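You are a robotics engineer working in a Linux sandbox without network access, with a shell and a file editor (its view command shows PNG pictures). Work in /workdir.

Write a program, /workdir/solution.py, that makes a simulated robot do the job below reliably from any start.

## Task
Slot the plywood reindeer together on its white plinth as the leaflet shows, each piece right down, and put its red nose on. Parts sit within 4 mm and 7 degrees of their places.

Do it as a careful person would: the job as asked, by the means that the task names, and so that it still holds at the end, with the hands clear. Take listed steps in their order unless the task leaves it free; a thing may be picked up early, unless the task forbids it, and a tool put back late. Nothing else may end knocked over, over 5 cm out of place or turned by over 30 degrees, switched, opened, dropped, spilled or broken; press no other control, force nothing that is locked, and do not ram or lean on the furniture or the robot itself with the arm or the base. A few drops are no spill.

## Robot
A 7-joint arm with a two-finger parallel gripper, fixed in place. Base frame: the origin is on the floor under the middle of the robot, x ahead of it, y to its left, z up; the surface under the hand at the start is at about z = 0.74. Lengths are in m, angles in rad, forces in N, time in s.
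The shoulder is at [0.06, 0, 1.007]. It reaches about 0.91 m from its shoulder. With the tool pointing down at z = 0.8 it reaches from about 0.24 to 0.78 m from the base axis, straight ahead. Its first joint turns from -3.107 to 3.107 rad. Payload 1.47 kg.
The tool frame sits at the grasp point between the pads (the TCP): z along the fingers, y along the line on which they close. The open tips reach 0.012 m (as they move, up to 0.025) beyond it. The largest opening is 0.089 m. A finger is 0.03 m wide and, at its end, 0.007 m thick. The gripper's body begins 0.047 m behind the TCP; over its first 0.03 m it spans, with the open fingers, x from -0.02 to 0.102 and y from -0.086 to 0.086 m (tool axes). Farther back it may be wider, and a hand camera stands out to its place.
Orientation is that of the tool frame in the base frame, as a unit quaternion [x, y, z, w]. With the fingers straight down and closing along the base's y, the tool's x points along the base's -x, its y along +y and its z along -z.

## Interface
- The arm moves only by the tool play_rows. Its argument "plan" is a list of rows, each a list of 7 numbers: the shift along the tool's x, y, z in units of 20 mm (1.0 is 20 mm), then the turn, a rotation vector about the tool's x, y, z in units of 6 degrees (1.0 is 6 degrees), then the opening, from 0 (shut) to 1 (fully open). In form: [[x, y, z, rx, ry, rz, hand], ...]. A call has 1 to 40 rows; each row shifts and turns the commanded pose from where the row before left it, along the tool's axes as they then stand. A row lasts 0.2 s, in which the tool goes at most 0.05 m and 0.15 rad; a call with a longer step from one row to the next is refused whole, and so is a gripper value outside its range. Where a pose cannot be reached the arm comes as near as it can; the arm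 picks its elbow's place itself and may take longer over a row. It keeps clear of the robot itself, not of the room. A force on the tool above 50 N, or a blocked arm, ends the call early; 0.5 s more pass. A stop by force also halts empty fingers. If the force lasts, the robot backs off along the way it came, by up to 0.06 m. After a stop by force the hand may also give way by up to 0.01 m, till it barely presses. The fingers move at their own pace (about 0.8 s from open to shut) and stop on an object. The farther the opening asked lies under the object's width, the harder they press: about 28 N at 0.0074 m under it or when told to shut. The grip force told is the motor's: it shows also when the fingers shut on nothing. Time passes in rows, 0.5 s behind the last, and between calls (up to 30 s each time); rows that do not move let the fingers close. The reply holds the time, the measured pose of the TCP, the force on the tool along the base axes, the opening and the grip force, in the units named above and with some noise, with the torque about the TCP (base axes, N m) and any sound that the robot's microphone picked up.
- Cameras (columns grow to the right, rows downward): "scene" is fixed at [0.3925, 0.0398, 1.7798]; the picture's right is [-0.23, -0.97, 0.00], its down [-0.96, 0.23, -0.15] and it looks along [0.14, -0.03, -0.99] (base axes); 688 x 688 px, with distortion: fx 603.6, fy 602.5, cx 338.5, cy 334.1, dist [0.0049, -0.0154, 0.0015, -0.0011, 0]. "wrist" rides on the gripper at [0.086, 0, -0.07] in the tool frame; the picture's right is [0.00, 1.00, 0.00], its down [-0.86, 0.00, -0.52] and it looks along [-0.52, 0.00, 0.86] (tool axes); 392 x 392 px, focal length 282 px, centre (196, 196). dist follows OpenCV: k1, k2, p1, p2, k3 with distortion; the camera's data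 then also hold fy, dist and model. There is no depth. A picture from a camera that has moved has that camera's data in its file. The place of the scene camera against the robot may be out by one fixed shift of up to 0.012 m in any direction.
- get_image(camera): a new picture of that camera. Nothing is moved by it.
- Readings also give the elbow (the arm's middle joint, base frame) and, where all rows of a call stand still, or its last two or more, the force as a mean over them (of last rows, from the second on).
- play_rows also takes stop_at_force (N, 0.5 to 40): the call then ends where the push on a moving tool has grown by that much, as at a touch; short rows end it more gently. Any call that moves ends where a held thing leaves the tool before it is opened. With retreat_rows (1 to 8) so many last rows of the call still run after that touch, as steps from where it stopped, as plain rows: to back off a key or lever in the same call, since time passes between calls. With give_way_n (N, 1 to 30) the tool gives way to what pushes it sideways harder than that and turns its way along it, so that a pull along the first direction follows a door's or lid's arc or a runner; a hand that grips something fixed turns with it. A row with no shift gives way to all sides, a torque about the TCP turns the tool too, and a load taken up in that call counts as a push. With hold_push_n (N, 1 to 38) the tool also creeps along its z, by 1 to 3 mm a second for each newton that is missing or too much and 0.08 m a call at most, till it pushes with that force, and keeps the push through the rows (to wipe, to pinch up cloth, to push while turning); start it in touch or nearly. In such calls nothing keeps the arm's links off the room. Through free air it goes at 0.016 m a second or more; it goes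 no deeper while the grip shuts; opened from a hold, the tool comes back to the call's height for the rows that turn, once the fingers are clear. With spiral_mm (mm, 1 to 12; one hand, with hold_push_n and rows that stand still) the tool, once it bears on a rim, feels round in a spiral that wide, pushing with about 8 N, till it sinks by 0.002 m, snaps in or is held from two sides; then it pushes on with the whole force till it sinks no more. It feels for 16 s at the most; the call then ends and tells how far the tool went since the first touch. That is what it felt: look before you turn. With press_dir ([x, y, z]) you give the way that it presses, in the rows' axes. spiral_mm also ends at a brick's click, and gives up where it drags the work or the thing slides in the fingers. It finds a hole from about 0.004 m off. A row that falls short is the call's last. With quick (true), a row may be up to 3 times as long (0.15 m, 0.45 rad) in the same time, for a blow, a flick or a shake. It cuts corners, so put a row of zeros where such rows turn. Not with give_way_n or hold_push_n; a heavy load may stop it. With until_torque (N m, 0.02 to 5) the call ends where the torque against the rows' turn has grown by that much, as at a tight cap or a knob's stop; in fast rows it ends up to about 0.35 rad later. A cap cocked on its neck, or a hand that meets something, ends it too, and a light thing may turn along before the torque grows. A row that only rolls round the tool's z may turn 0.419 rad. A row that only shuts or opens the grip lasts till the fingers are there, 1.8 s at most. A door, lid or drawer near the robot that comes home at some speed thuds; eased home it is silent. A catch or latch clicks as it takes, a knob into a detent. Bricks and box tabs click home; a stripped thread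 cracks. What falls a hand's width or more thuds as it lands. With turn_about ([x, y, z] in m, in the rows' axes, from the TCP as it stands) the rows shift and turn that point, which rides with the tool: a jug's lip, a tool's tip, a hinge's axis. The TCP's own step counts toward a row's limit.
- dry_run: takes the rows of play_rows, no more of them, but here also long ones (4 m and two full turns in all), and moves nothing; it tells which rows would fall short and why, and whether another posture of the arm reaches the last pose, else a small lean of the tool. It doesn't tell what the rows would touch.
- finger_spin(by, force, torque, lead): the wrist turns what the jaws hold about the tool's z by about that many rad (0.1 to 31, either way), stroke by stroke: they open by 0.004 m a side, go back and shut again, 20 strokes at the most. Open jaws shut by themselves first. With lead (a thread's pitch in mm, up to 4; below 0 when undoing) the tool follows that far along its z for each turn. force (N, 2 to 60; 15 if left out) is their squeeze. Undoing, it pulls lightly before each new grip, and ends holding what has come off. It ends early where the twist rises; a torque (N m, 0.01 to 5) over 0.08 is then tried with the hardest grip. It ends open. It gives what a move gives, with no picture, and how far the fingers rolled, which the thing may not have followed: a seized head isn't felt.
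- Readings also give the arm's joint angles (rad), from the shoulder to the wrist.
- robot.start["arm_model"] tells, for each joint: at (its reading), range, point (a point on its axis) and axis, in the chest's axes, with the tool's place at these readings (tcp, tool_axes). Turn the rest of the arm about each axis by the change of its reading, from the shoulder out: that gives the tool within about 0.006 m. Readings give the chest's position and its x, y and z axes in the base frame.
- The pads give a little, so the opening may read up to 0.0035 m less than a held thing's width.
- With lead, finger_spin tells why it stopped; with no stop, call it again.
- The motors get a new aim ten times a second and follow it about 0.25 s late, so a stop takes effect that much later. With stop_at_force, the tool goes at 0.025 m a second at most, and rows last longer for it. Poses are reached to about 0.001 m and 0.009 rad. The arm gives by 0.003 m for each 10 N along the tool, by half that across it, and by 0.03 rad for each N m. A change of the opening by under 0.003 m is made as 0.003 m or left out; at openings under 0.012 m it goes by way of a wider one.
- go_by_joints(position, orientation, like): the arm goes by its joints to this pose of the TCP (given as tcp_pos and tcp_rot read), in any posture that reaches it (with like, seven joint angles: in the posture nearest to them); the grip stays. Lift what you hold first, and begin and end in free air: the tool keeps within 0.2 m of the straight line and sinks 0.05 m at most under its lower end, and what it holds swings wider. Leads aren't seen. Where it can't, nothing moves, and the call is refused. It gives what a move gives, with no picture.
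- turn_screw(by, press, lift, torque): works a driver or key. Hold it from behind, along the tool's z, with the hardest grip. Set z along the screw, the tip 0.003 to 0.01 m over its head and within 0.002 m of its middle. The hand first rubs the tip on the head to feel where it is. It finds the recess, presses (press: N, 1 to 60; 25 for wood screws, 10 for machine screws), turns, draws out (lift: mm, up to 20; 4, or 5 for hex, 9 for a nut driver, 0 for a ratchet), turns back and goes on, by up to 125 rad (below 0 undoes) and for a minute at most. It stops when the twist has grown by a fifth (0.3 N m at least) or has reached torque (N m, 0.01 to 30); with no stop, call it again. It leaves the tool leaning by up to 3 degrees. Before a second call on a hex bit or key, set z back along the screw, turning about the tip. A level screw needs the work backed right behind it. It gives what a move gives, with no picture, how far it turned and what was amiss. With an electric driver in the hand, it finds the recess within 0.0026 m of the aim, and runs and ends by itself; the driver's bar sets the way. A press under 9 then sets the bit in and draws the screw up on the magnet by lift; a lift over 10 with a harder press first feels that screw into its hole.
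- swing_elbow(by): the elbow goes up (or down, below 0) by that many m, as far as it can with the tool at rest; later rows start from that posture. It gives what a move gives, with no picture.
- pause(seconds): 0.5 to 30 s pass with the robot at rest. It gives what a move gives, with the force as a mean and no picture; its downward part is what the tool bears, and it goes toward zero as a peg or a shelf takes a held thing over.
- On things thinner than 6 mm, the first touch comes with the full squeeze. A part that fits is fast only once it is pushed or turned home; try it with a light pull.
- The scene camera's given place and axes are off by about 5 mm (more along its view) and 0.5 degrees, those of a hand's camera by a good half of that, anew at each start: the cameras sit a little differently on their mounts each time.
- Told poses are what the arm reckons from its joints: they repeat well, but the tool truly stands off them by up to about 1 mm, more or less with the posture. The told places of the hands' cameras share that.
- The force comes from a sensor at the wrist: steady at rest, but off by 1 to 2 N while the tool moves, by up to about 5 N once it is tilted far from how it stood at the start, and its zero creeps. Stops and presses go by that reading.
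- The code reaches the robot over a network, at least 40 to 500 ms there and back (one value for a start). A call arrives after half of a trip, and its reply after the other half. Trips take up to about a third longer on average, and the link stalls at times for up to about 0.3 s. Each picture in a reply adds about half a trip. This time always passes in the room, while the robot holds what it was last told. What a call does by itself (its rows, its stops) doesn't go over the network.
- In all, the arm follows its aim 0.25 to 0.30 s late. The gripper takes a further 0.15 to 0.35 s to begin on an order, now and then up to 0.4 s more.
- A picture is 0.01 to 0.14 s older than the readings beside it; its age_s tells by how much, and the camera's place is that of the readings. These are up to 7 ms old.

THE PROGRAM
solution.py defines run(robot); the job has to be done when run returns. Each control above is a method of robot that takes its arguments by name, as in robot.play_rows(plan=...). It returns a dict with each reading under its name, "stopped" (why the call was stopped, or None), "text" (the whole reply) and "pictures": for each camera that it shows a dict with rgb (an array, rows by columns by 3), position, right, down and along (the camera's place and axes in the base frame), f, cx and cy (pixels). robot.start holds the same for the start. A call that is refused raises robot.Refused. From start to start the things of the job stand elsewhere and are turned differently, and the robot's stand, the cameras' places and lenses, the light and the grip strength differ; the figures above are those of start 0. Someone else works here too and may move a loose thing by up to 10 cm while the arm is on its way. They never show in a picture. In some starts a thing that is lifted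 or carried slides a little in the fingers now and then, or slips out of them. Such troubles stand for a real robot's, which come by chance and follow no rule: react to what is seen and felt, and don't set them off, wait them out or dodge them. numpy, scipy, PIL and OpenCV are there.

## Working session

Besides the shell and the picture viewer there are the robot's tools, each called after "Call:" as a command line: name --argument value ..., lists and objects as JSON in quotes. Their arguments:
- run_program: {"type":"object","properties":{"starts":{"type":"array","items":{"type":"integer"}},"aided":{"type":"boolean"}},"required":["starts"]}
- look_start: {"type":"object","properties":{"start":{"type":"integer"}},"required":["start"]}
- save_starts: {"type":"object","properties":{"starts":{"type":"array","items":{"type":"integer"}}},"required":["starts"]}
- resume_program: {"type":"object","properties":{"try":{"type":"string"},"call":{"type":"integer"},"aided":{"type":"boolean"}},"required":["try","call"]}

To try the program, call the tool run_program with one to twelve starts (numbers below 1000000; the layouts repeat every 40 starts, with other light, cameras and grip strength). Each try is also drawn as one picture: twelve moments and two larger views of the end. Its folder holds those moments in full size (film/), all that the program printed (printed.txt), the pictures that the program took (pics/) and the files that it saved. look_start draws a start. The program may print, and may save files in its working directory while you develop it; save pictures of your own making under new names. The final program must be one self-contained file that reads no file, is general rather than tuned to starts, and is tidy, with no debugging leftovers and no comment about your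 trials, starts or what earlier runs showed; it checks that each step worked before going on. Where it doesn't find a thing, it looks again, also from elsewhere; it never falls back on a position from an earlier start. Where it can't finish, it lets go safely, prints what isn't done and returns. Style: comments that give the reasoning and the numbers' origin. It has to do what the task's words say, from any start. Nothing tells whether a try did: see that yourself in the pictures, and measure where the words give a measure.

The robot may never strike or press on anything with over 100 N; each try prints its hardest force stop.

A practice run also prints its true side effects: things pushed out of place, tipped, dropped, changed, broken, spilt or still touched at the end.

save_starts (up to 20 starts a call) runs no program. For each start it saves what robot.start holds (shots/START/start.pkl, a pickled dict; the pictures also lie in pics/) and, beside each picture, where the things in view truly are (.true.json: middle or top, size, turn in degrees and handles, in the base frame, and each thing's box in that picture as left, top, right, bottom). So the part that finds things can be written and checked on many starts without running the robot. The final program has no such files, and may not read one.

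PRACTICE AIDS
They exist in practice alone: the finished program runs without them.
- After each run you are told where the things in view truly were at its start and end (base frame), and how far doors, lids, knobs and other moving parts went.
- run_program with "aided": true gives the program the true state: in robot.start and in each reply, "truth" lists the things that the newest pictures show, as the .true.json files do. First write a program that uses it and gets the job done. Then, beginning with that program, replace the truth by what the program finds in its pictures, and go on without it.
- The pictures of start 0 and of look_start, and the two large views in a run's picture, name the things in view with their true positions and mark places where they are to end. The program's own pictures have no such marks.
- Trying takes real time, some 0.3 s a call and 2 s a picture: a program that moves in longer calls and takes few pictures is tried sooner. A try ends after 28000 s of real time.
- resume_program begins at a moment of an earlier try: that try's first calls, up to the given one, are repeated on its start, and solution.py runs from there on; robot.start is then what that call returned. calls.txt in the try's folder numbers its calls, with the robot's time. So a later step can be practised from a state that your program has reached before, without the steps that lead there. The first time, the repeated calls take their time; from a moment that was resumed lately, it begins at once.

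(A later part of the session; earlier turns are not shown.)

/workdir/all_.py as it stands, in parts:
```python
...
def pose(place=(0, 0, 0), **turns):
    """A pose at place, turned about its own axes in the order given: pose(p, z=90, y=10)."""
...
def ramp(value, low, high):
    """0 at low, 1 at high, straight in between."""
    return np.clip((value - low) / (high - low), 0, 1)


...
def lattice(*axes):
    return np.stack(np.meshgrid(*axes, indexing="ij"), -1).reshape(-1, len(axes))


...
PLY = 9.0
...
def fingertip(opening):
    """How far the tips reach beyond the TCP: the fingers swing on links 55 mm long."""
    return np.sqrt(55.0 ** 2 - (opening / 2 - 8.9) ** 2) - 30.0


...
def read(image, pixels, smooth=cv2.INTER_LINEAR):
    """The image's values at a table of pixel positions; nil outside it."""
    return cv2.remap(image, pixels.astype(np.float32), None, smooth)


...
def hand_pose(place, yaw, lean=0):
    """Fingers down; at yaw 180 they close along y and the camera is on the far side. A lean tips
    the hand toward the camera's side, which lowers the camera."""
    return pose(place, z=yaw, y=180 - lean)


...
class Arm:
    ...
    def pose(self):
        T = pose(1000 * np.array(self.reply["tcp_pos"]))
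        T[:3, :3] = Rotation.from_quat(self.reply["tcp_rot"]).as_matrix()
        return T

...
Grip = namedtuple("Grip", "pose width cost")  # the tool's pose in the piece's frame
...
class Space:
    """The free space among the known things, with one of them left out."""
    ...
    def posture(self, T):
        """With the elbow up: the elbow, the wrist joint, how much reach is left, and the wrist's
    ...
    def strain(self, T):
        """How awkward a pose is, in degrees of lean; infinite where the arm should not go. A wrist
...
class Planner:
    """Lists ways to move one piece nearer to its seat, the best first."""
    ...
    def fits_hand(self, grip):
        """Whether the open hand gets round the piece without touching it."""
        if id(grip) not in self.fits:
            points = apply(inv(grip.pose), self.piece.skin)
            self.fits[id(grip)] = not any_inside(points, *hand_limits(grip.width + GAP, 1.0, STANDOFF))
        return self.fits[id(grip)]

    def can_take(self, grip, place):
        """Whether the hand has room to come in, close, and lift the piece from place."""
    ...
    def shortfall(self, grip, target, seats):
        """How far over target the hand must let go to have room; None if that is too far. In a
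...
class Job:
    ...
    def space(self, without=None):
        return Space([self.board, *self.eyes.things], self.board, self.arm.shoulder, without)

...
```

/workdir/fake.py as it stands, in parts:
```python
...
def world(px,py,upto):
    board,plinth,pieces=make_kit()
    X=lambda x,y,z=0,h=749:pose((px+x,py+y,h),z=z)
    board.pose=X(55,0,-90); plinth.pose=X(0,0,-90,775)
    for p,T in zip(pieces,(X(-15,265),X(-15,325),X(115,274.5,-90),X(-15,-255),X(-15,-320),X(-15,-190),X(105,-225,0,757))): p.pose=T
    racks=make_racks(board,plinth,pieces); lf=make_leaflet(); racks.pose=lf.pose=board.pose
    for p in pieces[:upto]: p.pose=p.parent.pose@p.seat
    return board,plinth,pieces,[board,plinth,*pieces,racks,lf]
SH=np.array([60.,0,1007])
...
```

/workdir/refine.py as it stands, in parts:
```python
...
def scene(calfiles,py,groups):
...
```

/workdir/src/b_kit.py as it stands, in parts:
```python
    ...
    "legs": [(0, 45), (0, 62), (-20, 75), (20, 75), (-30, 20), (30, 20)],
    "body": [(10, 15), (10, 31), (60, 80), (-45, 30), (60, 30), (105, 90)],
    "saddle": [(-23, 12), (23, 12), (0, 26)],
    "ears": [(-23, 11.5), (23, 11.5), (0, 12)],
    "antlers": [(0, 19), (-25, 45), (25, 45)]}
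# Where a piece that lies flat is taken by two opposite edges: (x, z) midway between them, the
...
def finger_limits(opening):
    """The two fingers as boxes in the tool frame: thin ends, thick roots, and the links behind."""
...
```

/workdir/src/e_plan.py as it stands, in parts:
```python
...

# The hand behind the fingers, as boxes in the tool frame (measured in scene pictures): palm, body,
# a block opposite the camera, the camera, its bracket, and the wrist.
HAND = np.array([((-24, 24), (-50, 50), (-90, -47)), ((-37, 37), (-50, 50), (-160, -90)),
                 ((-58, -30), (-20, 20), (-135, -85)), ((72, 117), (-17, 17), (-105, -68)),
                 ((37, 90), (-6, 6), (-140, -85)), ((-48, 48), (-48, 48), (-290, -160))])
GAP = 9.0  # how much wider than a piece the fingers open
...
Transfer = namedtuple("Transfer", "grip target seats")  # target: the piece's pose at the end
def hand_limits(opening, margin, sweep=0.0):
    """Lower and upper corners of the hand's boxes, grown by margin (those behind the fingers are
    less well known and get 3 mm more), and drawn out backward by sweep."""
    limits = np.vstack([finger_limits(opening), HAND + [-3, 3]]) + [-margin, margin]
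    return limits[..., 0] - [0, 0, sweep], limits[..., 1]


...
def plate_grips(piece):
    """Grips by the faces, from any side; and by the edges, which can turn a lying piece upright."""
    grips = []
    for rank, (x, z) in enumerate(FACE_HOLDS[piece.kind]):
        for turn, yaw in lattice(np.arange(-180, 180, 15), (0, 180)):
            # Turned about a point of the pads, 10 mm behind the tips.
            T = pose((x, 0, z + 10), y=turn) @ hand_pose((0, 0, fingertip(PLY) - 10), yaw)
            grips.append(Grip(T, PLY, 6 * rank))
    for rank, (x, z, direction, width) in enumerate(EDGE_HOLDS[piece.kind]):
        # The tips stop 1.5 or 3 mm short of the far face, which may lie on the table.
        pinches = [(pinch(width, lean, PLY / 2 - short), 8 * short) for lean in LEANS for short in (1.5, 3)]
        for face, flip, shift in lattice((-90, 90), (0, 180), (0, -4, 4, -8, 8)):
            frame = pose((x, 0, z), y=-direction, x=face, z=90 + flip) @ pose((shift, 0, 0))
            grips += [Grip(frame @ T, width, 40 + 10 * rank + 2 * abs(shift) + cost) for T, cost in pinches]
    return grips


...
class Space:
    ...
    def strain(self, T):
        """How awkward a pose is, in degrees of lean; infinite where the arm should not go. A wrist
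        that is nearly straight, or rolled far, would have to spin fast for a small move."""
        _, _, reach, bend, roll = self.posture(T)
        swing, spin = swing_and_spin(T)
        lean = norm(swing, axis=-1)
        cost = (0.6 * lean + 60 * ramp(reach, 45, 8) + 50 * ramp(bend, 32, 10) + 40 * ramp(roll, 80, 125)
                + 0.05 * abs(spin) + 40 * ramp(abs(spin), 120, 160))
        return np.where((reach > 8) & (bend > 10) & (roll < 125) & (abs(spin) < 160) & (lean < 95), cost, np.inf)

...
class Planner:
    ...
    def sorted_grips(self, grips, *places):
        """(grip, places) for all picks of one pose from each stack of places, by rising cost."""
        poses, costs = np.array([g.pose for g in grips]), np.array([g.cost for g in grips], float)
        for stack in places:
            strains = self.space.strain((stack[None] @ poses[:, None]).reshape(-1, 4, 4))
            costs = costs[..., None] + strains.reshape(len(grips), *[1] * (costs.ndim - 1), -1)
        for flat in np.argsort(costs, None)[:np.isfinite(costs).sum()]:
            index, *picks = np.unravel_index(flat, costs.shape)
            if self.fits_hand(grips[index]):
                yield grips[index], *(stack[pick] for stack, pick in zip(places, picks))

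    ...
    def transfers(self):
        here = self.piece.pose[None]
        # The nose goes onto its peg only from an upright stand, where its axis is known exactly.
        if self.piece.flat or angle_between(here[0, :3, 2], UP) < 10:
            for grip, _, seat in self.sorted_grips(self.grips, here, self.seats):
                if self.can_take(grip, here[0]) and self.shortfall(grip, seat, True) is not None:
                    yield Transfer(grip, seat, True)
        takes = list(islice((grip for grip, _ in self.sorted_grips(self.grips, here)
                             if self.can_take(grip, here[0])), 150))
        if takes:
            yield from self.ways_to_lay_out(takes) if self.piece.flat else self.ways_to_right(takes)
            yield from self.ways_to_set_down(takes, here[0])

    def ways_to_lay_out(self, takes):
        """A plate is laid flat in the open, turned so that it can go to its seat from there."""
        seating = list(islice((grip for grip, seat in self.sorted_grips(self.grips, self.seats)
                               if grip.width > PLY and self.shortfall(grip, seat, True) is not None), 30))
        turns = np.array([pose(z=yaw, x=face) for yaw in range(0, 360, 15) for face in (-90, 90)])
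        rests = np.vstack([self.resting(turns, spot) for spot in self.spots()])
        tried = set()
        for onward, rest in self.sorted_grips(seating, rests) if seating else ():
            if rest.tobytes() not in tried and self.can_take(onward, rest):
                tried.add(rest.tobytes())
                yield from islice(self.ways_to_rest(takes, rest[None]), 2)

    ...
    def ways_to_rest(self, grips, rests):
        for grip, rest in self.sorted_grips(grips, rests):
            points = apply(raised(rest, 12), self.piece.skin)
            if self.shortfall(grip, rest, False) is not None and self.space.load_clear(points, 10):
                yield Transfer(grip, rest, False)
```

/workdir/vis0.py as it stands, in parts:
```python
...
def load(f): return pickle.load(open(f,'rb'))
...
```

View /workdir/start0/pics/000_scene.png

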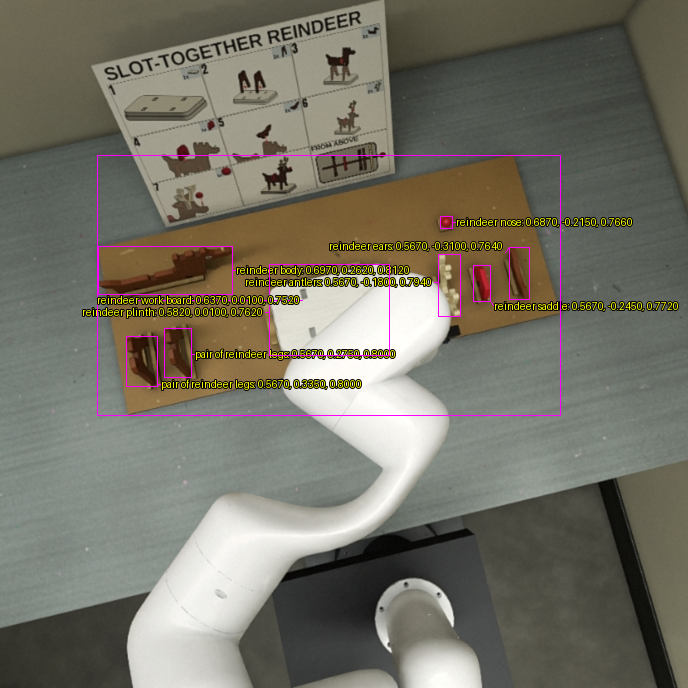

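```bash
cd /workdir; python3 fake.py; cat > t14.py <<'E'
from fake import *
for px,py in ((582,-90),(632,110)):
  for k,holds in ((2,[(10,15),(10,20),(5,20),(15,22)]),(3,[(23,12),(22,10),(24,14),(20,15),(0,26)]),(4,[(23,11.5),(0,12)]),(5,[(0,19),(0,22),(0,25)])):
    board,plinth,pieces,things=world(px,py,k); p=pieces[k]
    pl=Planner(p,Space(things,board,SH,p))
    for x,z in holds:
      out=[]
      for turn in (0,-15,15):
       for yaw in (0,180):
        g=Grip(pose((x,0,z+10),y=turn)@hand_pose((0,0,fingertip(PLY)-10),yaw),PLY,0); pl.fits={};pl.takes={}
        out.append(f"t{turn}y{yaw}:{int(pl.fits_hand(g))}{int(pl.can_take(g,p.pose))} {pl.space.strain(p.pose@g.pose):.0f} "+'/'.join(f"{pl.shortfall(g,s,True)}"[:4]+f"({pl.space.strain(s@g.pose):.0f})" for s in pl.seats))
      print(px,p.name,(x,z),' | '.join(out))
E
python3 t14.py
```

```text
front legs SEAT w9.0 c0 tip[-0.  0. 45.] | tcp[567. 175. 819.] spin-17 lean0^ to180 (184, 44, 0) -> tcp[ 582. -135.  833.] spin13 lean0^ to180 (180, 46, 0) short 0.0 tilt0 0.1 (19, 874) 0.0
hind legs SEAT w9.0 c0 tip[-0.  0. 45.] | tcp[567. 235. 819.] spin-23 lean0^ to180 (162, 46, 0) -> tcp[582. -45. 833.] spin4 lean0^ to180 (195, 45, 0) short 0.0 tilt0 0.1 (18, 874) 0.1
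body SEAT w9.0 c6 tip[10.  0. 31.] | tcp[697. 174. 805.] spin76 lean0^ to-90 (62, 58, 0) -> tcp[ 582. -100.  877.] spin100 lean0^ to-90 (178, 52, 0) short 0.0 tilt0 0.1 (21, 950) 0.1
saddle SEAT w9.0 c12 tip[-0.  0. 26.] | tcp[ 567. -345.  800.] spin31 lean0^ to180 (110, 50, 0) -> tcp[582. -82. 892.] spin8 lean0^ to180 (177, 54, 0) short 21.214285714285715 tilt0 0.1 (26, 1018) 0.1
ears SEAT w9.0 c0 tip[-23.   0.  12.] | tcp[ 544. -410.  785.] spin37 lean0^ to180 (90, 51, 0) -> tcp[ 559. -150.  961.] spin15 lean0^ to180 (160, 64, 0) short 0.0 tilt0 0.0 (24, 1013) 0.0
antlers SEAT w9.0 c6 tip[-25.   0.  45.] | tcp[ 542. -280.  819.] spin27 lean0^ to180 (163, 46, 0) -> tcp[ 557. -175.  991.] spin17 lean0^ to180 (142, 69, 0) short 0.0 tilt0 0.0 (19, 1066) 0.0
nose SEAT w21.0 c0 tip[3. 0. 5.] | tcp[ 683. -315.  787.] spin25 lean15^ to-0 (80, 38, 11) -> tcp[ 581. -216.  954.] spin95 lean15^ to75 (113, 71, 15) short 0.0 tilt0 0.1 (23, 975) 0.0
front legs SEAT w9.0 c0 tip[-0.  0. 45.] | tcp[617. 375. 819.] spin-31 lean0^ to180 (50, 62, 0) -> tcp[632.  65. 833.] spin-6 lean0^ to180 (144, 50, 0) short 0.0 tilt0 0.1 (19, 874) 0.0
hind legs SEAT w9.0 c0 tip[ 3.  0. 45.] | tcp[613. 435. 818.] spin-35 lean15^ to0 (67, 46, 13) -> tcp[628. 155. 832.] spin-14 lean15^ to0 (192, 28, 8) short 0.0 tilt0 0.1 (18, 874) 0.1
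body SEAT w9.0 c12 tip[53.  0. 83.] | tcp[747. 314. 849.] spin67 lean45^ to90 (19, 64, 49) -> tcp[632.  40. 921.] spin86 lean45^ to90 (118, 75, 45) short 0.0 tilt0 0.1 (21, 995) 0.1
saddle SEAT w9.0 c12 tip[-0.  0. 26.] | tcp[ 617. -145.  800.] spin13 lean0^ to180 (147, 46, 0) -> tcp[632. 118. 892.] spin-11 lean0^ to180 (124, 59, 0) short 21.214285714285715 tilt0 0.1 (26, 1018) 0.1
ears SEAT w9.0 c0 tip[-23.   0.  12.] | tcp[ 594. -210.  785.] spin19 lean0^ to180 (150, 44, 0) -> tcp[609.  50. 961.] spin-5 lean0^ to180 (132, 66, 0) short 0.0 tilt0 0.0 (24, 1013) 0.0
antlers SEAT w9.0 c6 tip[-25.   0.  45.] | tcp[592. -80. 819.] spin8 lean0^ to180 (183, 44, 0) -> tcp[607.  25. 991.] spin-2 lean0^ to180 (123, 70, 0) short 0.0 tilt0 0.0 (19, 1066) 0.0
nose SEAT w21.0 c0 tip[-0.  0.  2.] | tcp[ 737. -115.  784.] spin-6 lean0^ to165 (37, 61, 0) -> tcp[632. -12. 951.] spin-89 lean0^ to90 (117, 66, 0) short 0.0 tilt0 0.2 (20, 972) 0.0
582 body (10, 15) t0y0:01 4 0.0(5) | t0y180:01 5 0.0(4) | t-15y0:10 18 0.0(14) | t-15y180:00 19 0.0(13) | t15y0:00 13 0.0(14) | t15y180:00 14 0.0(13)
582 body (10, 20) t0y0:01 4 0.0(5) | t0y180:01 5 0.0(4) | t-15y0:11 18 0.0(14) | t-15y180:11 20 0.0(13) | t15y0:01 13 0.0(14) | t15y180:01 14 0.0(13)
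582 body (5, 20) t0y0:01 4 0.0(5) | t0y180:01 5 0.0(4) | t-15y0:11 21 0.0(14) | t-15y180:01 23 0.0(13) | t15y0:01 13 0.0(14) | t15y180:01 14 0.0(13)
582 body (15, 22) t0y0:01 4 0.0(5) | t0y180:01 5 0.0(4) | t-15y0:11 16 0.0(14) | t-15y180:11 17 0.0(13) | t15y0:01 13 0.0(14) | t15y180:01 14 0.0(13)
582 saddle (23, 12) t0y0:11 37 None(inf)/None(0) | t0y180:11 2 None(0)/None(inf) | t-15y0:10 48 None(inf)/None(9) | t-15y180:10 13 None(13)/None(inf) | t15y0:10 68 None(inf)/0.0(18) | t15y180:10 32 0.0(9)/None(inf)
582 saddle (22, 10) t0y0:11 37 None(inf)/None(0) | t0y180:11 2 None(0)/None(inf) | t-15y0:10 49 None(inf)/None(9) | t-15y180:10 14 None(13)/None(inf) | t15y0:10 66 None(inf)/25.0(19) | t15y180:10 30 25.0(9)/None(inf)
582 saddle (24, 14) t0y0:11 37 None(inf)/21.2(0) | t0y180:11 2 21.2(0)/None(inf) | t-15y0:11 48 None(inf)/None(9) | t-15y180:11 12 None(12)/None(inf) | t15y0:11 69 None(inf)/0.0(17) | t15y180:11 33 0.0(9)/None(inf)
582 saddle (20, 15) t0y0:11 37 None(inf)/None(0) | t0y180:11 2 None(0)/None(inf) | t-15y0:11 48 None(inf)/None(9) | t-15y180:11 13 None(12)/None(inf) | t15y0:11 64 None(inf)/19.2(16) | t15y180:11 28 19.2(9)/None(inf)
582 saddle (0, 26) t0y0:11 36 None(inf)/21.2(0) | t0y180:11 2 21.2(0)/None(inf) | t-15y0:11 48 None(inf)/21.2(9) | t-15y180:11 13 21.2(10)/None(inf) | t15y0:11 45 None(inf)/21.2(10) | t15y180:11 11 21.2(9)/None(inf)
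582 ears (23, 11.5) t0y0:11 32 None(inf)/0.0(1) | t0y180:11 2 0.0(1)/None(inf) | t-15y0:10 41 None(inf)/0.0(10) | t-15y180:10 11 0.0(10)/None(inf) | t15y0:10 inf None(inf)/0.0(10) | t15y180:10 inf 0.0(10)/None(inf)
582 ears (0, 12) t0y0:11 31 None(inf)/13.0(1) | t0y180:11 2 13.0(1)/None(inf) | t-15y0:10 40 None(inf)/None(10) | t-15y180:10 11 None(10)/None(inf) | t15y0:10 87 None(inf)/None(10) | t15y180:10 57 None(10)/None(inf)
582 antlers (0, 19) t0y0:00 41 None(inf)/9.16(1) | t0y180:00 1 9.16(1)/None(inf) | t-15y0:01 66 None(inf)/11.0(10) | t-15y180:01 26 11.0(10)/None(inf) | t15y0:00 51 None(inf)/11.0(10) | t15y180:00 10 11.0(10)/None(inf)
582 antlers (0, 22) t0y0:00 41 None(inf)/5.5(1) | t0y180:00 1 5.5(1)/None(inf) | t-15y0:01 65 None(inf)/7.33(10) | t-15y180:01 25 7.33(10)/None(inf) | t15y0:00 51 None(inf)/7.33(10) | t15y180:00 10 7.33(10)/None(inf)
582 antlers (0, 25) t0y0:10 41 None(inf)/1.83(1) | t0y180:10 1 1.83(1)/None(inf) | t-15y0:01 64 None(inf)/3.66(10) | t-15y180:01 24 3.66(10)/None(inf) | t15y0:00 51 None(inf)/3.66(10) | t15y180:00 10 3.66(10)/None(inf)
632 body (10, 15) t0y0:00 inf 0.0(4) | t0y180:00 inf 0.0(5) | t-15y0:10 inf 0.0(13) | t-15y180:00 inf 0.0(14) | t15y0:00 inf 0.0(13) | t15y180:00 inf 0.0(14)
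632 body (10, 20) t0y0:00 inf 0.0(4) | t0y180:00 inf 0.0(5) | t-15y0:10 inf 0.0(13) | t-15y180:10 inf 0.0(14) | t15y0:00 inf 0.0(13) | t15y180:00 inf 0.0(14)
632 body (5, 20) t0y0:00 inf 0.0(4) | t0y180:00 inf 0.0(5) | t-15y0:10 inf 0.0(13) | t-15y180:00 inf 0.0(14) | t15y0:00 inf 0.0(13) | t15y180:00 inf 0.0(14)
632 body (15, 22) t0y0:00 inf 0.0(4) | t0y180:00 inf 0.0(5) | t-15y0:10 inf 0.0(13) | t-15y180:10 inf 0.0(14) | t15y0:00 inf 0.0(13) | t15y180:00 inf 0.0(14)
632 saddle (23, 12) t0y0:10 inf None(inf)/None(1) | t0y180:11 1 None(1)/None(inf) | t-15y0:10 inf None(inf)/None(10) | t-15y180:10 31 None(10)/None(inf) | t15y0:10 inf None(inf)/0.0(10) | t15y180:10 10 0.0(25)/None(inf)
632 saddle (22, 10) t0y0:10 inf None(inf)/None(1) | t0y180:11 1 None(1)/None(inf) | t-15y0:10 inf None(inf)/None(10) | t-15y180:10 32 None(10)/None(inf) | t15y0:10 inf None(inf)/25.0(11) | t15y180:10 10 25.0(22)/None(inf)
632 saddle (24, 14) t0y0:10 inf None(inf)/21.2(1) | t0y180:11 1 21.2(1)/None(inf) | t-15y0:10 inf None(inf)/None(10) | t-15y180:11 31 None(10)/None(inf) | t15y0:10 inf None(inf)/0.0(10) | t15y180:11 10 0.0(27)/None(inf)
632 saddle (20, 15) t0y0:10 inf None(inf)/None(1) | t0y180:11 1 None(1)/None(inf) | t-15y0:10 inf None(inf)/None(10) | t-15y180:11 31 None(10)/None(inf) | t15y0:10 inf None(inf)/19.2(10) | t15y180:11 10 19.2(21)/None(inf)
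632 saddle (0, 26) t0y0:10 inf None(inf)/21.2(1) | t0y180:11 1 21.2(1)/None(inf) | t-15y0:10 inf None(inf)/21.2(10) | t-15y180:11 32 21.2(10)/None(inf) | t15y0:10 inf None(inf)/21.2(10) | t15y180:11 10 21.2(10)/None(inf)
632 ears (23, 11.5) t0y0:10 inf None(inf)/0.0(0) | t0y180:11 1 0.0(0)/None(inf) | t-15y0:10 inf None(inf)/0.0(9) | t-15y180:10 25 0.0(9)/None(inf) | t15y0:10 inf None(inf)/0.0(9) | t15y180:10 17 0.0(48)/None(inf)
632 ears (0, 12) t0y0:10 inf None(inf)/13.0(0) | t0y180:11 1 13.0(0)/None(inf) | t-15y0:10 inf None(inf)/None(13) | t-15y180:10 29 None(9)/None(inf) | t15y0:10 inf None(inf)/None(9) | t15y180:10 10 None(13)/None(inf)
632 antlers (0, 19) t0y0:00 inf None(inf)/9.16(0) | t0y180:00 0 9.16(0)/None(inf) | t-15y0:00 inf None(inf)/11.0(13) | t-15y180:01 39 11.0(9)/None(inf) | t15y0:00 inf None(inf)/11.0(9) | t15y180:00 9 11.0(13)/None(inf)
632 antlers (0, 22) t0y0:00 inf None(inf)/5.5(0) | t0y180:00 0 5.5(0)/None(inf) | t-15y0:00 inf None(inf)/7.33(15) | t-15y180:01 38 7.33(9)/None(inf) | t15y0:00 inf None(inf)/7.33(9) | t15y180:00 9 7.33(15)/None(inf)
632 antlers (0, 25) t0y0:10 inf None(inf)/1.83(0) | t0y180:10 0 1.83(0)/None(inf) | t-15y0:00 inf None(inf)/3.66(17) | t-15y180:01 37 3.66(9)/None(inf) | t15y0:00 inf None(inf)/3.66(9) | t15y180:00 9 3.66(17)/None(inf)
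```

```bash
cd /workdir; cat ex2.py; cat ex5.py; ls runs runs/019* | head -60
```

```text
def run(robot):
    a=Arm(robot)
    a.hand=1; a.joints(tool((500,10,1050),180),[0,0,0,1.8,0,1.35,0])
    def truth(cam='scene'):
        t=robot.get_image(camera=cam)['truth']; return t['things'] if isinstance(t,dict) else t
    pl=[x for x in truth()+truth('wrist') if 'plinth' in x['name']][0]
    px,py=np.array(pl['centre'][:2])*1000
    P=pose((px,py,774.8),z=-90)
    log=open('log.txt','w')
    def say(*x): print(*x,file=log,flush=True)
    def tell(tag):
        say(tag,[(x['name'].split()[-1],np.round(np.array(x['centre'])*1000-[px,py,0]).astype(int).tolist(),x['yaw'],x['tilt']) for x in truth() if 'board' not in x['name'] and 'leaflet' not in x['name']])
    def rel(name,tag):
        r=a.snap(name+'_'+tag); t=r['truth']; t=t['things'] if isinstance(t,dict) else t
        c=[x for x in t if name[:3] in x['name'].split()[-1]]
        if not c: return None,None
        x=min(c,key=lambda x:np.linalg.norm(np.array(x['centre'])*1000-a.T[:3,3]))
        return np.array(x['centre'])*1000-a.T[:3,3],(x['yaw'],x['tilt'])
    state={'ok':True}
    def job(name,src,G,dst,lift,enter,short,carry,opening=30):
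        a.hand=opening/88.8
        up=a.aim.copy(); up[2,3]=max(up[2,3],min(carry,1000))
        T=src@G; H=T.copy(); H[2,3]=max(T[2,3]+lift,min(carry,900)); M=H.copy(); M[2,3]=up[2,3]
        while slack(M)<15: M[:2,3]*=0.98
        a.go(up,M,pose((0,0,30))@T,settle=1); a.snap(name+'_pre')
        a.go(T,step=10,settle=1); a.grip(0); r0,o0=rel(name,'grip'); t0=a.last['t']
        say(name,'grip',a.last['grip_force'],r0 if r0 is None else r0.round(0),o0)
        T2=dst@G; H2=T2.copy(); H2[2,3]=carry; M[2,3]=carry
        while slack(M)<15: M[:2,3]*=0.98
        W=[(pose((0,0,lift))@T,10),(M,20),(H2,20),(pose((0,0,enter+14))@T2,10)]
        if not state['ok']: W=W[:3]+[(M,20),(pose((0,0,lift+10))@T,20)]
        for k,(W,step) in enumerate(W):
            try: a.go(W,step=step)
            except SystemExit: pass
            if a.last['stopped']:
                say('  STOP',name,k,round(a.last['t']-t0,1),(a.T[:3,3]-T[:3,3]).round(),a.last['stopped'][:50]); a.aim=a.T; a.grip(opening); a.snap(name+'_lost'); tell('  lost')
                if name[:3] in('leg','bod'): state['ok']=False
                return
            r,o=rel(name,f'w{k}')
            if r is not None and r0 is not None and (np.abs(r-r0).max()>1.6 or o!=o0): say('  slid',k,round(a.last['t']-t0,1),(r-r0).round(0),o)
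        if not state['ok']:
            a.go(pose((0,0,6))@T,step=4,stop_at_force=5); a.grip(opening); a.by((0,0,45),step=15); return
        T=T2
        if r is not None and r0 is not None and np.abs(r-r0).max()>1.6: T=pose(np.where(abs(r-r0)>1.6,r0-r,0))@T
        for d in [(0,0),(-.8,0),(.8,0),(0,.8),(0,-.8),(-1.6,0),(1.6,0)]:
            a.go(pose((*d,enter+3))@T,step=4,settle=1)
            a.go(pose((*d,short))@T,step=2,stop_at_force=5)
            if a.T[2,3]-T[2,3]<max(short,0)+4.5: break
        else:
            say('  FAILED',name); state['ok']=False
        a.grip(opening)
        a.by((0,0,45),step=15,settle=1); a.snap(name+'_after')
    X=lambda x,y,z=0:pose((px+x,py+y,749),z=z)
    Z=pose(z=90)
    B=P@pose((0,0,46))
    job('leg1',X(-15,265),tool((0,0,85),180),P@pose((45,0,-12))@Z,25,12,0,910)
    job('leg2',X(-15,325),tool((0,0,85),180),P@pose((-45,0,-12))@Z,25,12,0,910)
    job('body',X(115,274.5,-90),tool((10,0,56),0,0 if px<600 else -10),B,25,44,0,950)
    job('saddle',X(-15,-255),tool((0,0,52),180),B@pose((-8,0,19))@Z,30,37,14,1020,22)
    job('ears',X(-15,-320),tool((0,0,39),180),B@pose((59.8,0,104))@Z,30,22,10,1020,22)
    job('antlers',X(-15,-190),tool((0,0,44),180),B@pose((83.7,0,100))@Z,30,26,10,1030,16)
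    up=a.aim.copy(); up[2,3]=1050
    while slack(up)<15: up[:2,3]*=0.98
    a.go(up,tool((px,py-160,1000),135))
    job('nose',pose((px+105,py-225,757),z=-90),tool((0,0,2.5+24),180),B@pose((121,0,104)),20,10,-1,980,34)
    a.by((0,0,40)); tell('end')

import pickle
def run(robot):
    a=Arm(robot)
    def snap(name):
        r={**a.reply,**robot.get_image(camera='wrist')}; pickle.dump(r,open(name+'.pkl','wb')); return r
    def view(target,dist,yaw,pitch):
        T=hand_pose((0,0,0),yaw,pitch-31.1); T[:3,3]=np.array(target)-T[:3,:3]@(MOUNT[:3,2]*dist+MOUNT[:3,3]); return T
    log=open('log.txt','w')
    def go(T):
        a.straight(T,40); print(twist_of(inv(T)@a.pose).round(2),a.reply['joint angles'],a.reply['t'],file=log)
    a.unfold(hand_pose((480,0,1100),180))
    for i,y in enumerate((340,170,0,-170,-340)):
        go(view((560,y,740),460,180,0)); snap(f'sv{i}')
    t=robot.get_image(camera='scene')['truth']; t=t['things'] if isinstance(t,dict) else t
    c=np.array([x for x in t if 'plinth' in x['name']][0]['centre'])*1000; c[2]=775
    pickle.dump(t,open('truth.pkl','wb'))
    for i,(d,yaw,pitch) in enumerate([(220,90,40),(200,135,10),(200,180,35),(200,225,10),(220,270,40)]):
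        go(view(c,d,yaw,pitch)); snap(f'cal{i}')
    print(robot.dry_run(plan=a.rows([hand_pose((700,0,1000),180),hand_pose((900,0,1000),180),hand_pose((500,0,1000),180)])),file=log)
    print(robot.dry_run(plan=a.rows(between(a.pose,hand_pose((500,0,1000),180),100))),file=log)
runs:
002_start1
004_start0
005_start0
006_start0
007_start0
008_start0
009_start0
010_start0
011_start0
012_start0
013_start0
014_start0
014_start1
014_start2
014_start3
015_start10
015_start11
015_start12
015_start4
015_start5
015_start7
015_start8
015_start9
016_start4
017_start4
018_start4
019_start0
019_start1
019_start13
019_start14
019_start17
019_start3
019_start6
019_start9

runs/019_start0:
calls.txt
film
film.png
log.txt
pics
printed.txt
solution.py
sv0.pkl
sv1.pkl
sv2.pkl
sv3.pkl
sv4.pkl

runs/019_start1:
calls.txt
film
film.png
log.txt
pics
printed.txt
solution.py
sv0.pkl
sv1.pkl
```

```bash
cd /workdir; cat > t14.py <<'E'
from fake import *
for px,py in ((632,60),(632,110)):
  for k,holds in ((2,[(3,16),(10,31),(60,80),(62,60),(60,70)]),):
    board,plinth,pieces,things=world(px,py,k); p=pieces[k]
    pl=Planner(p,Space(things,board,SH,p))
    for x,z in holds:
      out=[]
      for turn in (-20,-10,0,10,20,30,40):
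       for yaw in (0,180):
        g=Grip(pose((x,0,z+10),y=turn)@hand_pose((0,0,fingertip(PLY)-10),yaw),PLY,0); pl.fits={};pl.takes={}
        T=p.pose@g.pose
        out.append(f"t{turn}y{yaw}:{int(pl.fits_hand(g))} {pl.space.posture(T)[2]:.0f},{pl.space.posture(T@pose((0,0,-40)))[2]:.0f}")
      print(py,p.name,(x,z),' | '.join(out))
E
python3 t14.py; python3 - <<'E'
import json,glob
for s in range(30):
    try:
        t=json.load(open(glob.glob(f'/workdir/shots/{s}/pics/*scene.true.json')[0])); t=t['things'] if isinstance(t,dict) else t
        print(s,[ (round(x['centre'][0]*1000),round(x['centre'][1]*1000)) for x in t if 'board' in x['name']],end='; ')
    except Exception as e: print(s,e)
E
```

```text
60 body (3, 16) t-20y0:1 -83,-92 | t-20y180:1 -83,-92 | t-10y0:1 -60,-66 | t-10y180:0 -60,-66 | t0y0:0 -38,-41 | t0y180:0 -38,-41 | t10y0:0 -20,-19 | t10y180:0 -20,-19 | t20y0:0 -4,-1 | t20y180:0 -4,-1 | t30y0:0 7,12 | t30y180:0 7,12 | t40y0:0 14,20 | t40y180:0 14,20
60 body (10, 31) t-20y0:1 -80,-90 | t-20y180:1 -80,-90 | t-10y0:1 -57,-64 | t-10y180:1 -57,-64 | t0y0:1 -36,-40 | t0y180:0 -36,-40 | t10y0:0 -18,-18 | t10y180:0 -18,-18 | t20y0:0 -2,-0 | t20y180:0 -2,-0 | t30y0:0 9,13 | t30y180:0 9,13 | t40y0:0 16,22 | t40y180:0 16,22
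60 body (60, 80) t-20y0:1 -59,-72 | t-20y180:1 -59,-72 | t-10y0:1 -40,-49 | t-10y180:1 -40,-49 | t0y0:1 -21,-28 | t0y180:1 -21,-28 | t10y0:1 -5,-9 | t10y180:1 -5,-9 | t20y0:1 9,7 | t20y180:1 9,7 | t30y0:1 19,19 | t30y180:1 19,19 | t40y0:1 25,27 | t40y180:1 25,27
60 body (62, 60) t-20y0:1 -56,-67 | t-20y180:1 -56,-67 | t-10y0:1 -36,-45 | t-10y180:1 -36,-45 | t0y0:1 -18,-24 | t0y180:1 -18,-24 | t10y0:0 -2,-5 | t10y180:0 -2,-5 | t20y0:0 11,10 | t20y180:0 11,10 | t30y0:0 20,22 | t30y180:0 20,22 | t40y0:0 26,28 | t40y180:0 26,28
60 body (60, 70) t-20y0:1 -58,-70 | t-20y180:1 -58,-70 | t-10y0:1 -38,-47 | t-10y180:1 -38,-47 | t0y0:1 -20,-26 | t0y180:1 -20,-26 | t10y0:1 -4,-7 | t10y180:1 -4,-7 | t20y0:1 10,8 | t20y180:1 10,8 | t30y0:0 19,20 | t30y180:0 19,20 | t40y0:0 26,28 | t40y180:0 26,28
110 body (3, 16) t-20y0:1 -110,-120 | t-20y180:1 -110,-120 | t-10y0:1 -85,-91 | t-10y180:0 -85,-91 | t0y0:0 -61,-64 | t0y180:0 -61,-64 | t10y0:0 -40,-40 | t10y180:0 -40,-40 | t20y0:0 -22,-18 | t20y180:0 -22,-18 | t30y0:0 -8,-1 | t30y180:0 -8,-1 | t40y0:0 1,9 | t40y180:0 1,9
110 body (10, 31) t-20y0:1 -107,-118 | t-20y180:1 -107,-118 | t-10y0:1 -82,-89 | t-10y180:1 -82,-89 | t0y0:1 -59,-63 | t0y180:0 -59,-63 | t10y0:0 -38,-38 | t10y180:0 -38,-38 | t20y0:0 -20,-17 | t20y180:0 -20,-17 | t30y0:0 -5,0 | t30y180:0 -5,0 | t40y0:0 4,11 | t40y180:0 4,11
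110 body (60, 80) t-20y0:1 -84,-97 | t-20y180:1 -84,-97 | t-10y0:1 -62,-72 | t-10y180:1 -62,-72 | t0y0:1 -41,-48 | t0y180:1 -41,-48 | t10y0:1 -22,-26 | t10y180:1 -22,-26 | t20y0:1 -5,-6 | t20y180:1 -5,-6 | t30y0:1 7,9 | t30y180:1 7,9 | t40y0:1 16,20 | t40y180:1 16,20
110 body (62, 60) t-20y0:1 -81,-93 | t-20y180:1 -81,-93 | t-10y0:1 -59,-67 | t-10y180:1 -59,-67 | t0y0:1 -38,-43 | t0y180:1 -38,-43 | t10y0:0 -19,-22 | t10y180:0 -19,-22 | t20y0:0 -3,-3 | t20y180:0 -3,-3 | t30y0:0 9,12 | t30y180:0 9,12 | t40y0:0 17,21 | t40y180:0 17,21
110 body (60, 70) t-20y0:1 -83,-95 | t-20y180:1 -83,-95 | t-10y0:1 -61,-70 | t-10y180:1 -61,-70 | t0y0:1 -40,-46 | t0y180:1 -40,-46 | t10y0:1 -21,-24 | t10y180:1 -21,-24 | t20y0:1 -4,-5 | t20y180:1 -4,-5 | t30y0:0 8,10 | t30y180:0 8,10 | t40y0:0 17,20 | t40y180:0 17,20
0 [(637, 10)]; 1 []; 2 [(637, -40)]; 3 []; 4 [(637, 60)]; 5 []; 6 [(687, 60)]; 7 [(637, -40)]; 8 [(637, 10)]; 9 [(637, -40)]; 10 [(637, 10)]; 11 [(637, -90)]; 12 []; 13 [(637, 10)]; 14 []; 15 [(637, 10)]; 16 []; 17 []; 18 []; 19 []; 20 []; 21 [(637, 110)]; 22 []; 23 []; 24 []; 25 [(637, 110)]; 26 [(687, 60)]; 27 [(687, 10)]; 28 [(637, 10)]; 29 [(687, 10)]; 
```

```bash
cd /workdir; cat runs/014_start3/log.txt; head -c 1500 runs/014_start3/printed.txt; python3 - <<'E'
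import json,glob
for s in range(30):
        t=json.load(open(glob.glob(f'/workdir/shots/{s}/pics/*scene.true.json')[0])); t=t['things'] if isinstance(t,dict) else t
        print(s,[ (x['name'][9:13],round(x['centre'][0]*1000),round(x['centre'][1]*1000)) for x in t if 'body' in x['name'] or 'plinth' in x['name']])
E
```

```text
start [('legs', [-15, 325, 800], -90.0, 0), ('legs', [-15, 265, 800], -90.0, 0), ('body', [115, 252, 812], -90.0, 0), ('saddle', [-15, -255, 772], -90.0, 0), ('ears', [-15, -320, 764], -90.0, 0), ('antlers', [-15, -190, 794], -90.0, 0), ('nose', [105, -225, 766], -90.0, 0), ('plinth', [0, 0, 762], -90.0, 0)]
leg1 slack 73.65332723407619 69.38910132501906 142.8664701554016
grip     11.4 [616.8 325.6 846.1] [-0.2  0.6  0.1] [0.1, -0.1, 0.1] [0.02, 0.01, 0.01] 0.0088 24.0  
hover    18.4 [632.4  15.1 876. ] [0.4 0.1 0.2] [0.0, 0.0, -0.2] [-0.02, 0.0, 0.0] 0.0088 24.5  
leg1 (0, 0) 0.5 21.7 [632.2  15.  860.3] [0.2 0.  0.5] [0.3, 0.0, -0.1] [0.0, 0.05, 0.01] 0.0088 24.2  
leg2 slack 41.77209913286265 37.7302366454644 133.68619614761997
grip     30.9 [616.9 384.9 845.4] [-0.1 -0.1 -0.6] [0.2, -0.1, 0.1] [-0.02, 0.01, 0.0] 0.0088 24.0  
hover    37.6 [631.6 104.7 875.8] [-0.4 -0.3  0. ] [0.1, 0.1, 0.0] [-0.02, 0.02, 0.0] 0.0088 24.2  
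leg2 (0, 0) -0.3 40.9 [632.3 105.1 859.5] [ 0.3  0.1 -0.3] [0.0, 0.0, 0.5] [-0.02, 0.04, 0.02] 0.0088 24.1  
body slack 19.35352705006767 16.79788696987623 120.66302128799987
grip     51.4 [746.2 272.3 853.8] [-0.8 -0.2 -0.2] [0.3, 0.1, 0.0] [-0.02, 0.02, 0.01] 0.0088 23.8  
hover    58.0 [632.2  -2.  973.4] [ 0.2  0.  -0.4] [0.2, 0.0, -0.9] [-0.01, 0.03, 0.01] 0.0088 24.3  
body (0, 0) 0.1 64.5 [632.6  -2.2 925.9] [ 0.6 -0.2  0.1] [0.3, -0.1, -0.2] [0.0, 0.06, 0.05] 0.0088 23.7  
saddle slack 133.22040633535312 129.97342145043456 131.89361067611833
g0 [('body', 697, 262), ('plin', 582, 10)]
1 [('body', 697, 212), ('plin', 582, -40)]
2 [('body', 697, 212), ('plin', 582, -40)]
3 [('body', 747, 312), ('plin', 632, 60)]
4 [('body', 697, 312), ('plin', 582, 60)]
5 [('body', 697, 312), ('plin', 582, 60)]
6 [('body', 747, 312), ('plin', 632, 60)]
7 [('body', 697, 212), ('plin', 582, -40)]
8 [('body', 697, 262), ('plin', 582, 10)]
9 [('body', 697, 212), ('plin', 582, -40)]
10 [('body', 697, 262), ('plin', 582, 10)]
11 [('body', 697, 162), ('plin', 582, -90)]
12 [('body', 697, 262), ('plin', 582, 10)]
13 [('body', 697, 262), ('plin', 582, 10)]
14 [('body', 697, 162), ('plin', 582, -90)]
15 [('body', 697, 262), ('plin', 582, 10)]
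16 [('body', 697, 162)]
17 [('body', 697, 262)]
18 [('body', 697, 262), ('plin', 582, 10)]
19 [('body', 697, 262)]
20 [('body', 747, 312)]
21 [('body', 697, 362), ('plin', 582, 110)]
22 [('body', 747, 312)]
23 [('body', 747, 262)]
24 [('body', 697, 262), ('plin', 582, 10)]
25 [('body', 697, 362), ('plin', 582, 110)]
26 [('body', 747, 312), ('plin', 632, 60)]
27 [('body', 747, 262), ('plin', 632, 10)]
28 [('body', 697, 262), ('plin', 582, 10)]
29 [('body', 747, 262), ('plin', 632, 10)]cat: runs/014_start3/log.txt: No such file or directory
```

```bash
cd /workdir; python3 - <<'E'
import re
def sub(f,a,b,n=1):
    s=open(f).read(); assert s.count(a)>=1,(f,a); open(f,'w').write(s.replace(a,b) if n==0 else s.replace(a,b,n))
sub('src/b_kit.py','''    "body": [(10, 15), (10, 31), (60, 80), (-45, 30), (60, 30), (105, 90)],
    "saddle": [(-23, 12), (23, 12), (0, 26)],
    "ears": [(-23, 11.5), (23, 11.5), (0, 12)],
    "antlers": [(0, 19), (-25, 45), (25, 45)]}''','''    "body": [(2, 18), (60, 76), (10, 31), (-45, 30), (60, 30), (105, 90)],
    "saddle": [(-23, 14), (23, 14), (0, 26)],
    "ears": [(-23, 11.5), (23, 11.5), (0, 12)],
    "antlers": [(-22, 32), (22, 32), (0, 21), (-25, 45), (25, 45)]}''')
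sub('src/e_plan.py','''# The hand behind the fingers, as boxes in the tool frame (measured in scene pictures): palm, body,
# a block opposite the camera, the camera, its bracket, and the wrist.
HAND = np.array([((-24, 24), (-50, 50), (-90, -47)), ((-37, 37), (-50, 50), (-160, -90)),
                 ((-58, -30), (-20, 20), (-135, -85)), ((72, 117), (-17, 17), (-105, -68)),
                 ((37, 90), (-6, 6), (-140, -85)), ((-48, 48), (-48, 48), (-290, -160))])''',
'''# The hand behind the fingers, as boxes in the tool frame: palm, body, a block opposite the camera,
# the camera, its bracket, and the wrist. Measured in scene pictures, with 3 mm added all round.
HAND = np.array([((-25, 25), (-53, 53), (-90, -46)), ((-40, 40), (-53, 53), (-163, -87)),
                 ((-61, -27), (-23, 23), (-138, -82)), ((69, 120), (-20, 20), (-108, -65)),
                 ((34, 93), (-9, 9), (-143, -82)), ((-51, 51), (-51, 51), (-293, -157))])''')
sub('src/e_plan.py','''    """Lower and upper corners of the hand's boxes, grown by margin (those behind the fingers are
    less well known and get 3 mm more), and drawn out backward by sweep."""
    limits = np.vstack([finger_limits(opening), HAND + [-3, 3]]) + [-margin, margin]''','''    """Lower and upper corners of the hand's boxes, grown by margin and drawn out backward by sweep."""
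    limits = np.vstack([finger_limits(opening), HAND]) + [-margin, margin]''')
sub('src/e_plan.py','lattice(np.arange(-180, 180, 15), (0, 180))','lattice(np.arange(-180, 180, 10), (0, 180))')
sub('src/e_plan.py','60 * ramp(reach, 45, 8)','45 * ramp(reach, 32, 6)')
sub('src/e_plan.py','(reach > 8)','(reach > 6)')
sub('src/e_plan.py','''        """(grip, places) for all picks of one pose from each stack of places, by rising cost."""''','''        """(cost, grip, places) for all picks of one pose from each stack of places, by rising cost."""''')
sub('src/e_plan.py','''                yield grips[index], *(stack[pick]''','''                yield costs.flat[flat], grips[index], *(stack[pick]''')
sub('src/e_plan.py','''            for grip, _, seat in self.sorted_grips(self.grips, here, self.seats):
                if self.can_take(grip, here[0]) and self.shortfall(grip, seat, True) is not None:
                    yield Transfer(grip, seat, True)
        takes = list(islice((grip for grip, _ in self''','''            yield from self.ways_to_seat(here)
        takes = list(islice((grip for _, grip, _ in self''')
sub('src/e_plan.py','''    def ways_to_lay_out(self, takes):''','''    def ways_to_seat(self, here):
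        """Each millimetre that the piece is left to slide by itself counts as 2 degrees of lean."""
        found = []
        for cost, grip, place, seat in self.sorted_grips(self.grips, here, self.seats):
            short = self.shortfall(grip, seat, True) if self.can_take(grip, place) else None
            if short is not None:
                found.append((cost + 1.2 * short, Transfer(grip, seat, True)))
                found.sort(key=lambda way: way[0])
            while found and found[0][0] <= cost:
                yield found.pop(0)[1]
        yield from (transfer for _, transfer in found)

    def ways_to_lay_out(self, takes):''')
sub('src/e_plan.py','(grip for grip, seat in self.sorted','(grip for _, grip, seat in self.sorted')
sub('src/e_plan.py','for onward, rest in self.sorted','for _, onward, rest in self.sorted')
sub('src/e_plan.py','for grip, rest in self.sorted','for _, grip, rest in self.sorted')
sub('fake.py','((582,-90),(632,110))','((582,-90),(582,10),(582,110),(632,60))')
E
python3 fake.py; df -h /workdir | tail -1; ls runs/019_start0/pics | head -5; cat runs/019_start0/calls.txt | head -20
```

```text
front legs SEAT w9.0 c0 tip[-0.  0. 45.] | tcp[567. 175. 819.] spin-17 lean0^ to180 (184, 44, 0) -> tcp[ 582. -135.  833.] spin13 lean0^ to180 (180, 46, 0) short 0.0 tilt0 0.1 (19, 874) 0.0
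hind legs SEAT w9.0 c0 tip[-0.  0. 45.] | tcp[567. 235. 819.] spin-23 lean0^ to180 (162, 46, 0) -> tcp[582. -45. 833.] spin4 lean0^ to180 (195, 45, 0) short 0.0 tilt0 0.1 (18, 874) 0.1
body SEAT w9.0 c6 tip[60.  0. 76.] | tcp[697. 124. 850.] spin-100 lean0^ to90 (68, 61, 0) -> tcp[ 582. -150.  922.] spin-76 lean0^ to90 (154, 59, 0) short 0.0 tilt0 0.1 (21, 995) 0.1
saddle SEAT w9.0 c0 tip[-21.   0.  14.] | tcp[ 541. -345.  788.] spin33 lean10^ to0 (165, 33, 10) -> tcp[556. -82. 880.] spin8 lean10^ to0 (249, 36, 2) short 0.0 tilt0 0.1 (26, 1006) 0.0
ears SEAT w9.0 c0 tip[-23.   0.  12.] | tcp[ 544. -410.  785.] spin37 lean0^ to180 (90, 51, 0) -> tcp[ 559. -150.  961.] spin15 lean0^ to180 (160, 64, 0) short 0.0 tilt0 0.0 (24, 1013) 0.0
antlers SEAT w9.0 c0 tip[-22.   0.  32.] | tcp[ 545. -280.  806.] spin27 lean0^ to180 (162, 45, 0) -> tcp[ 560. -175.  978.] spin17 lean0^ to180 (145, 67, 0) short 0.0 tilt0 0.1 None 0.1
nose SEAT w21.0 c0 tip[-0.  0.  2.] | tcp[ 687. -315.  784.] spin-5 lean0^ to150 (22, 65, 0) -> tcp[ 582. -212.  951.] spin-70 lean0^ to90 (125, 65, 0) short 0.0 tilt0 0.2 (18, 972) 0.0
front legs SEAT w9.0 c0 tip[-0.  0. 45.] | tcp[567. 275. 819.] spin-26 lean0^ to180 (144, 48, 0) -> tcp[582. -35. 833.] spin3 lean0^ to180 (195, 45, 0) short 0.0 tilt0 0.1 (19, 874) 0.0
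hind legs SEAT w9.0 c0 tip[-0.  0. 45.] | tcp[567. 335. 819.] spin-31 lean0^ to180 (114, 52, 0) -> tcp[582.  55. 833.] spin-5 lean0^ to180 (194, 45, 0) short 0.0 tilt0 0.1 (18, 874) 0.1
body SEAT w9.0 c6 tip[60.  0. 76.] | tcp[697. 224. 850.] spin72 lean0^ to-90 (42, 66, 0) -> tcp[582. -50. 922.] spin95 lean0^ to-90 (172, 58, 0) short 0.0 tilt0 0.1 (21, 995) 0.1
saddle SEAT w9.0 c6 tip[21.  0. 14.] | tcp[ 593. -245.  788.] spin22 lean10v to180 (97, 61, 4) -> tcp[608.  18. 880.] spin-2 lean10v to180 (117, 69, 0) short 0.0 tilt0 0.1 (26, 1006) 0.1
ears SEAT w9.0 c0 tip[-23.   0.  12.] | tcp[ 544. -310.  785.] spin30 lean0^ to180 (149, 44, 0) -> tcp[559. -50. 961.] spin5 lean0^ to180 (178, 63, 0) short 0.0 tilt0 0.0 (24, 1013) 0.0
antlers SEAT w9.0 c0 tip[-22.   0.  32.] | tcp[ 545. -180.  806.] spin18 lean0^ to180 (205, 41, 0) -> tcp[560. -75. 978.] spin8 lean0^ to180 (167, 66, 0) short 0.0 tilt0 0.1 None 0.1
nose SEAT w21.0 c0 tip[-0.  0.  2.] | tcp[ 687. -215.  784.] spin2 lean0^ to165 (61, 56, 0) -> tcp[ 582. -112.  951.] spin-79 lean0^ to90 (152, 63, 0) short 0.0 tilt0 0.2 (20, 972) 0.0
front legs SEAT w9.0 c0 tip[-0.  0. 45.] | tcp[567. 375. 819.] spin-33 lean0^ to180 (91, 55, 0) -> tcp[582.  65. 833.] spin-6 lean0^ to180 (193, 45, 0) short 0.0 tilt0 0.1 (19, 874) 0.0
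hind legs SEAT w9.0 c0 tip[-0.  0. 45.] | tcp[567. 435. 819.] spin-37 lean0^ to180 (54, 61, 0) -> tcp[582. 155. 833.] spin-15 lean0^ to180 (174, 47, 0) short 0.0 tilt0 0.1 (18, 874) 0.1
body SEAT w9.0 c6 tip[57.  0. 77.] | tcp[697. 319. 849.] spin65 lean20^ to90 (40, 59, 21) -> tcp[582.  45. 921.] spin86 lean20^ to90 (174, 60, 23) short 0.0 tilt0 0.1 (21, 994) 0.1
saddle SEAT w9.0 c6 tip[21.  0. 14.] | tcp[ 593. -145.  788.] spin14 lean10v to180 (129, 57, 2) -> tcp[608. 118. 880.] spin-11 lean10v to180 (106, 70, 2) short 0.0 tilt0 0.1 (26, 1006) 0.1
ears SEAT w9.0 c0 tip[-23.   0.  12.] | tcp[ 544. -210.  785.] spin21 lean0^ to180 (196, 39, 0) -> tcp[559.  50. 961.] spin-5 lean0^ to180 (178, 63, 0) short 0.0 tilt0 0.1 (24, 1013) 0.0
antlers SEAT w9.0 c0 tip[-22.   0.  32.] | tcp[545. -80. 806.] spin8 lean0^ to180 (230, 39, 0) -> tcp[560.  25. 978.] spin-3 lean0^ to180 (171, 65, 0) short 0.0 tilt0 0.1 None 0.1
nose SEAT w21.0 c0 tip[-0.  0.  2.] | tcp[ 687. -115.  784.] spin-5 lean0^ to165 (87, 52, 0) -> tcp[582. -12. 951.] spin-89 lean0^ to90 (163, 62, 0) short 0.0 tilt0 0.2 (20, 972) 0.0
front legs SEAT w9.0 c0 tip[-0.  0. 45.] | tcp[617. 325. 819.] spin-28 lean0^ to180 (77, 57, 0) -> tcp[632.  15. 833.] spin-1 lean0^ to180 (147, 49, 0) short 0.0 tilt0 0.1 (19, 874) 0.0
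hind legs SEAT w9.0 c0 tip[-0.  0. 45.] | tcp[617. 385. 819.] spin-32 lean0^ to180 (45, 63, 0) -> tcp[632. 105. 833.] spin-9 lean0^ to180 (138, 50, 0) short 0.0 tilt0 0.1 (18, 874) 0.1
body SEAT w9.0 c6 tip[55.  0. 77.] | tcp[747. 267. 848.] spin70 lean30^ to90 (19, 65, 32) -> tcp[632.  -7. 920.] spin91 lean30^ to90 (116, 70, 31) short 0.0 tilt0 0.1 (21, 993) 0.1
saddle SEAT w9.0 c6 tip[21.  0. 14.] | tcp[ 643. -195.  788.] spin17 lean10v to180 (67, 66, 3) -> tcp[658.  68. 880.] spin-6 lean10v to180 (65, 76, 1) short 0.0 tilt0 0.1 (26, 1006) 0.1
ears SEAT w9.0 c0 tip[-23.   0.  12.] | tcp[ 594. -260.  785.] spin24 lean0^ to180 (130, 46, 0) -> tcp[609.  -0. 961.] spin0 lean0^ to180 (135, 66, 0) short 0.0 tilt0 0.0 (24, 1013) 0.0
antlers SEAT w9.0 c0 tip[-22.   0.  32.] | tcp[ 595. -130.  806.] spin12 lean0^ to180 (172, 44, 0) -> tcp[610. -25. 978.] spin2 lean0^ to180 (126, 68, 0) short 0.0 tilt0 0.1 None 0.1
nose SEAT w21.0 c0 tip[-0.  0.  2.] | tcp[ 737. -165.  784.] spin-2 lean0^ to165 (27, 63, 0) -> tcp[632. -62. 951.] spin-84 lean0^ to90 (114, 66, 0) short 0.0 tilt0 0.2 (20, 972) 0.0
/dev/vda        252G  2.2G   79G   3% /
000_scene.json
000_scene.png
000_wrist.json
000_wrist.png
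004_wrist.json
1 3.8 s go_by_joints
2 6.6 s play_rows
3 6.7 s get_image
4 8.7 s play_rows
5 8.8 s get_image
6 10.8 s play_rows
7 10.9 s get_image
8 13.0 s play_rows
9 13.1 s get_image
10 15.1 s play_rows
11 15.2 s get_image
12 15.2 s get_image
```

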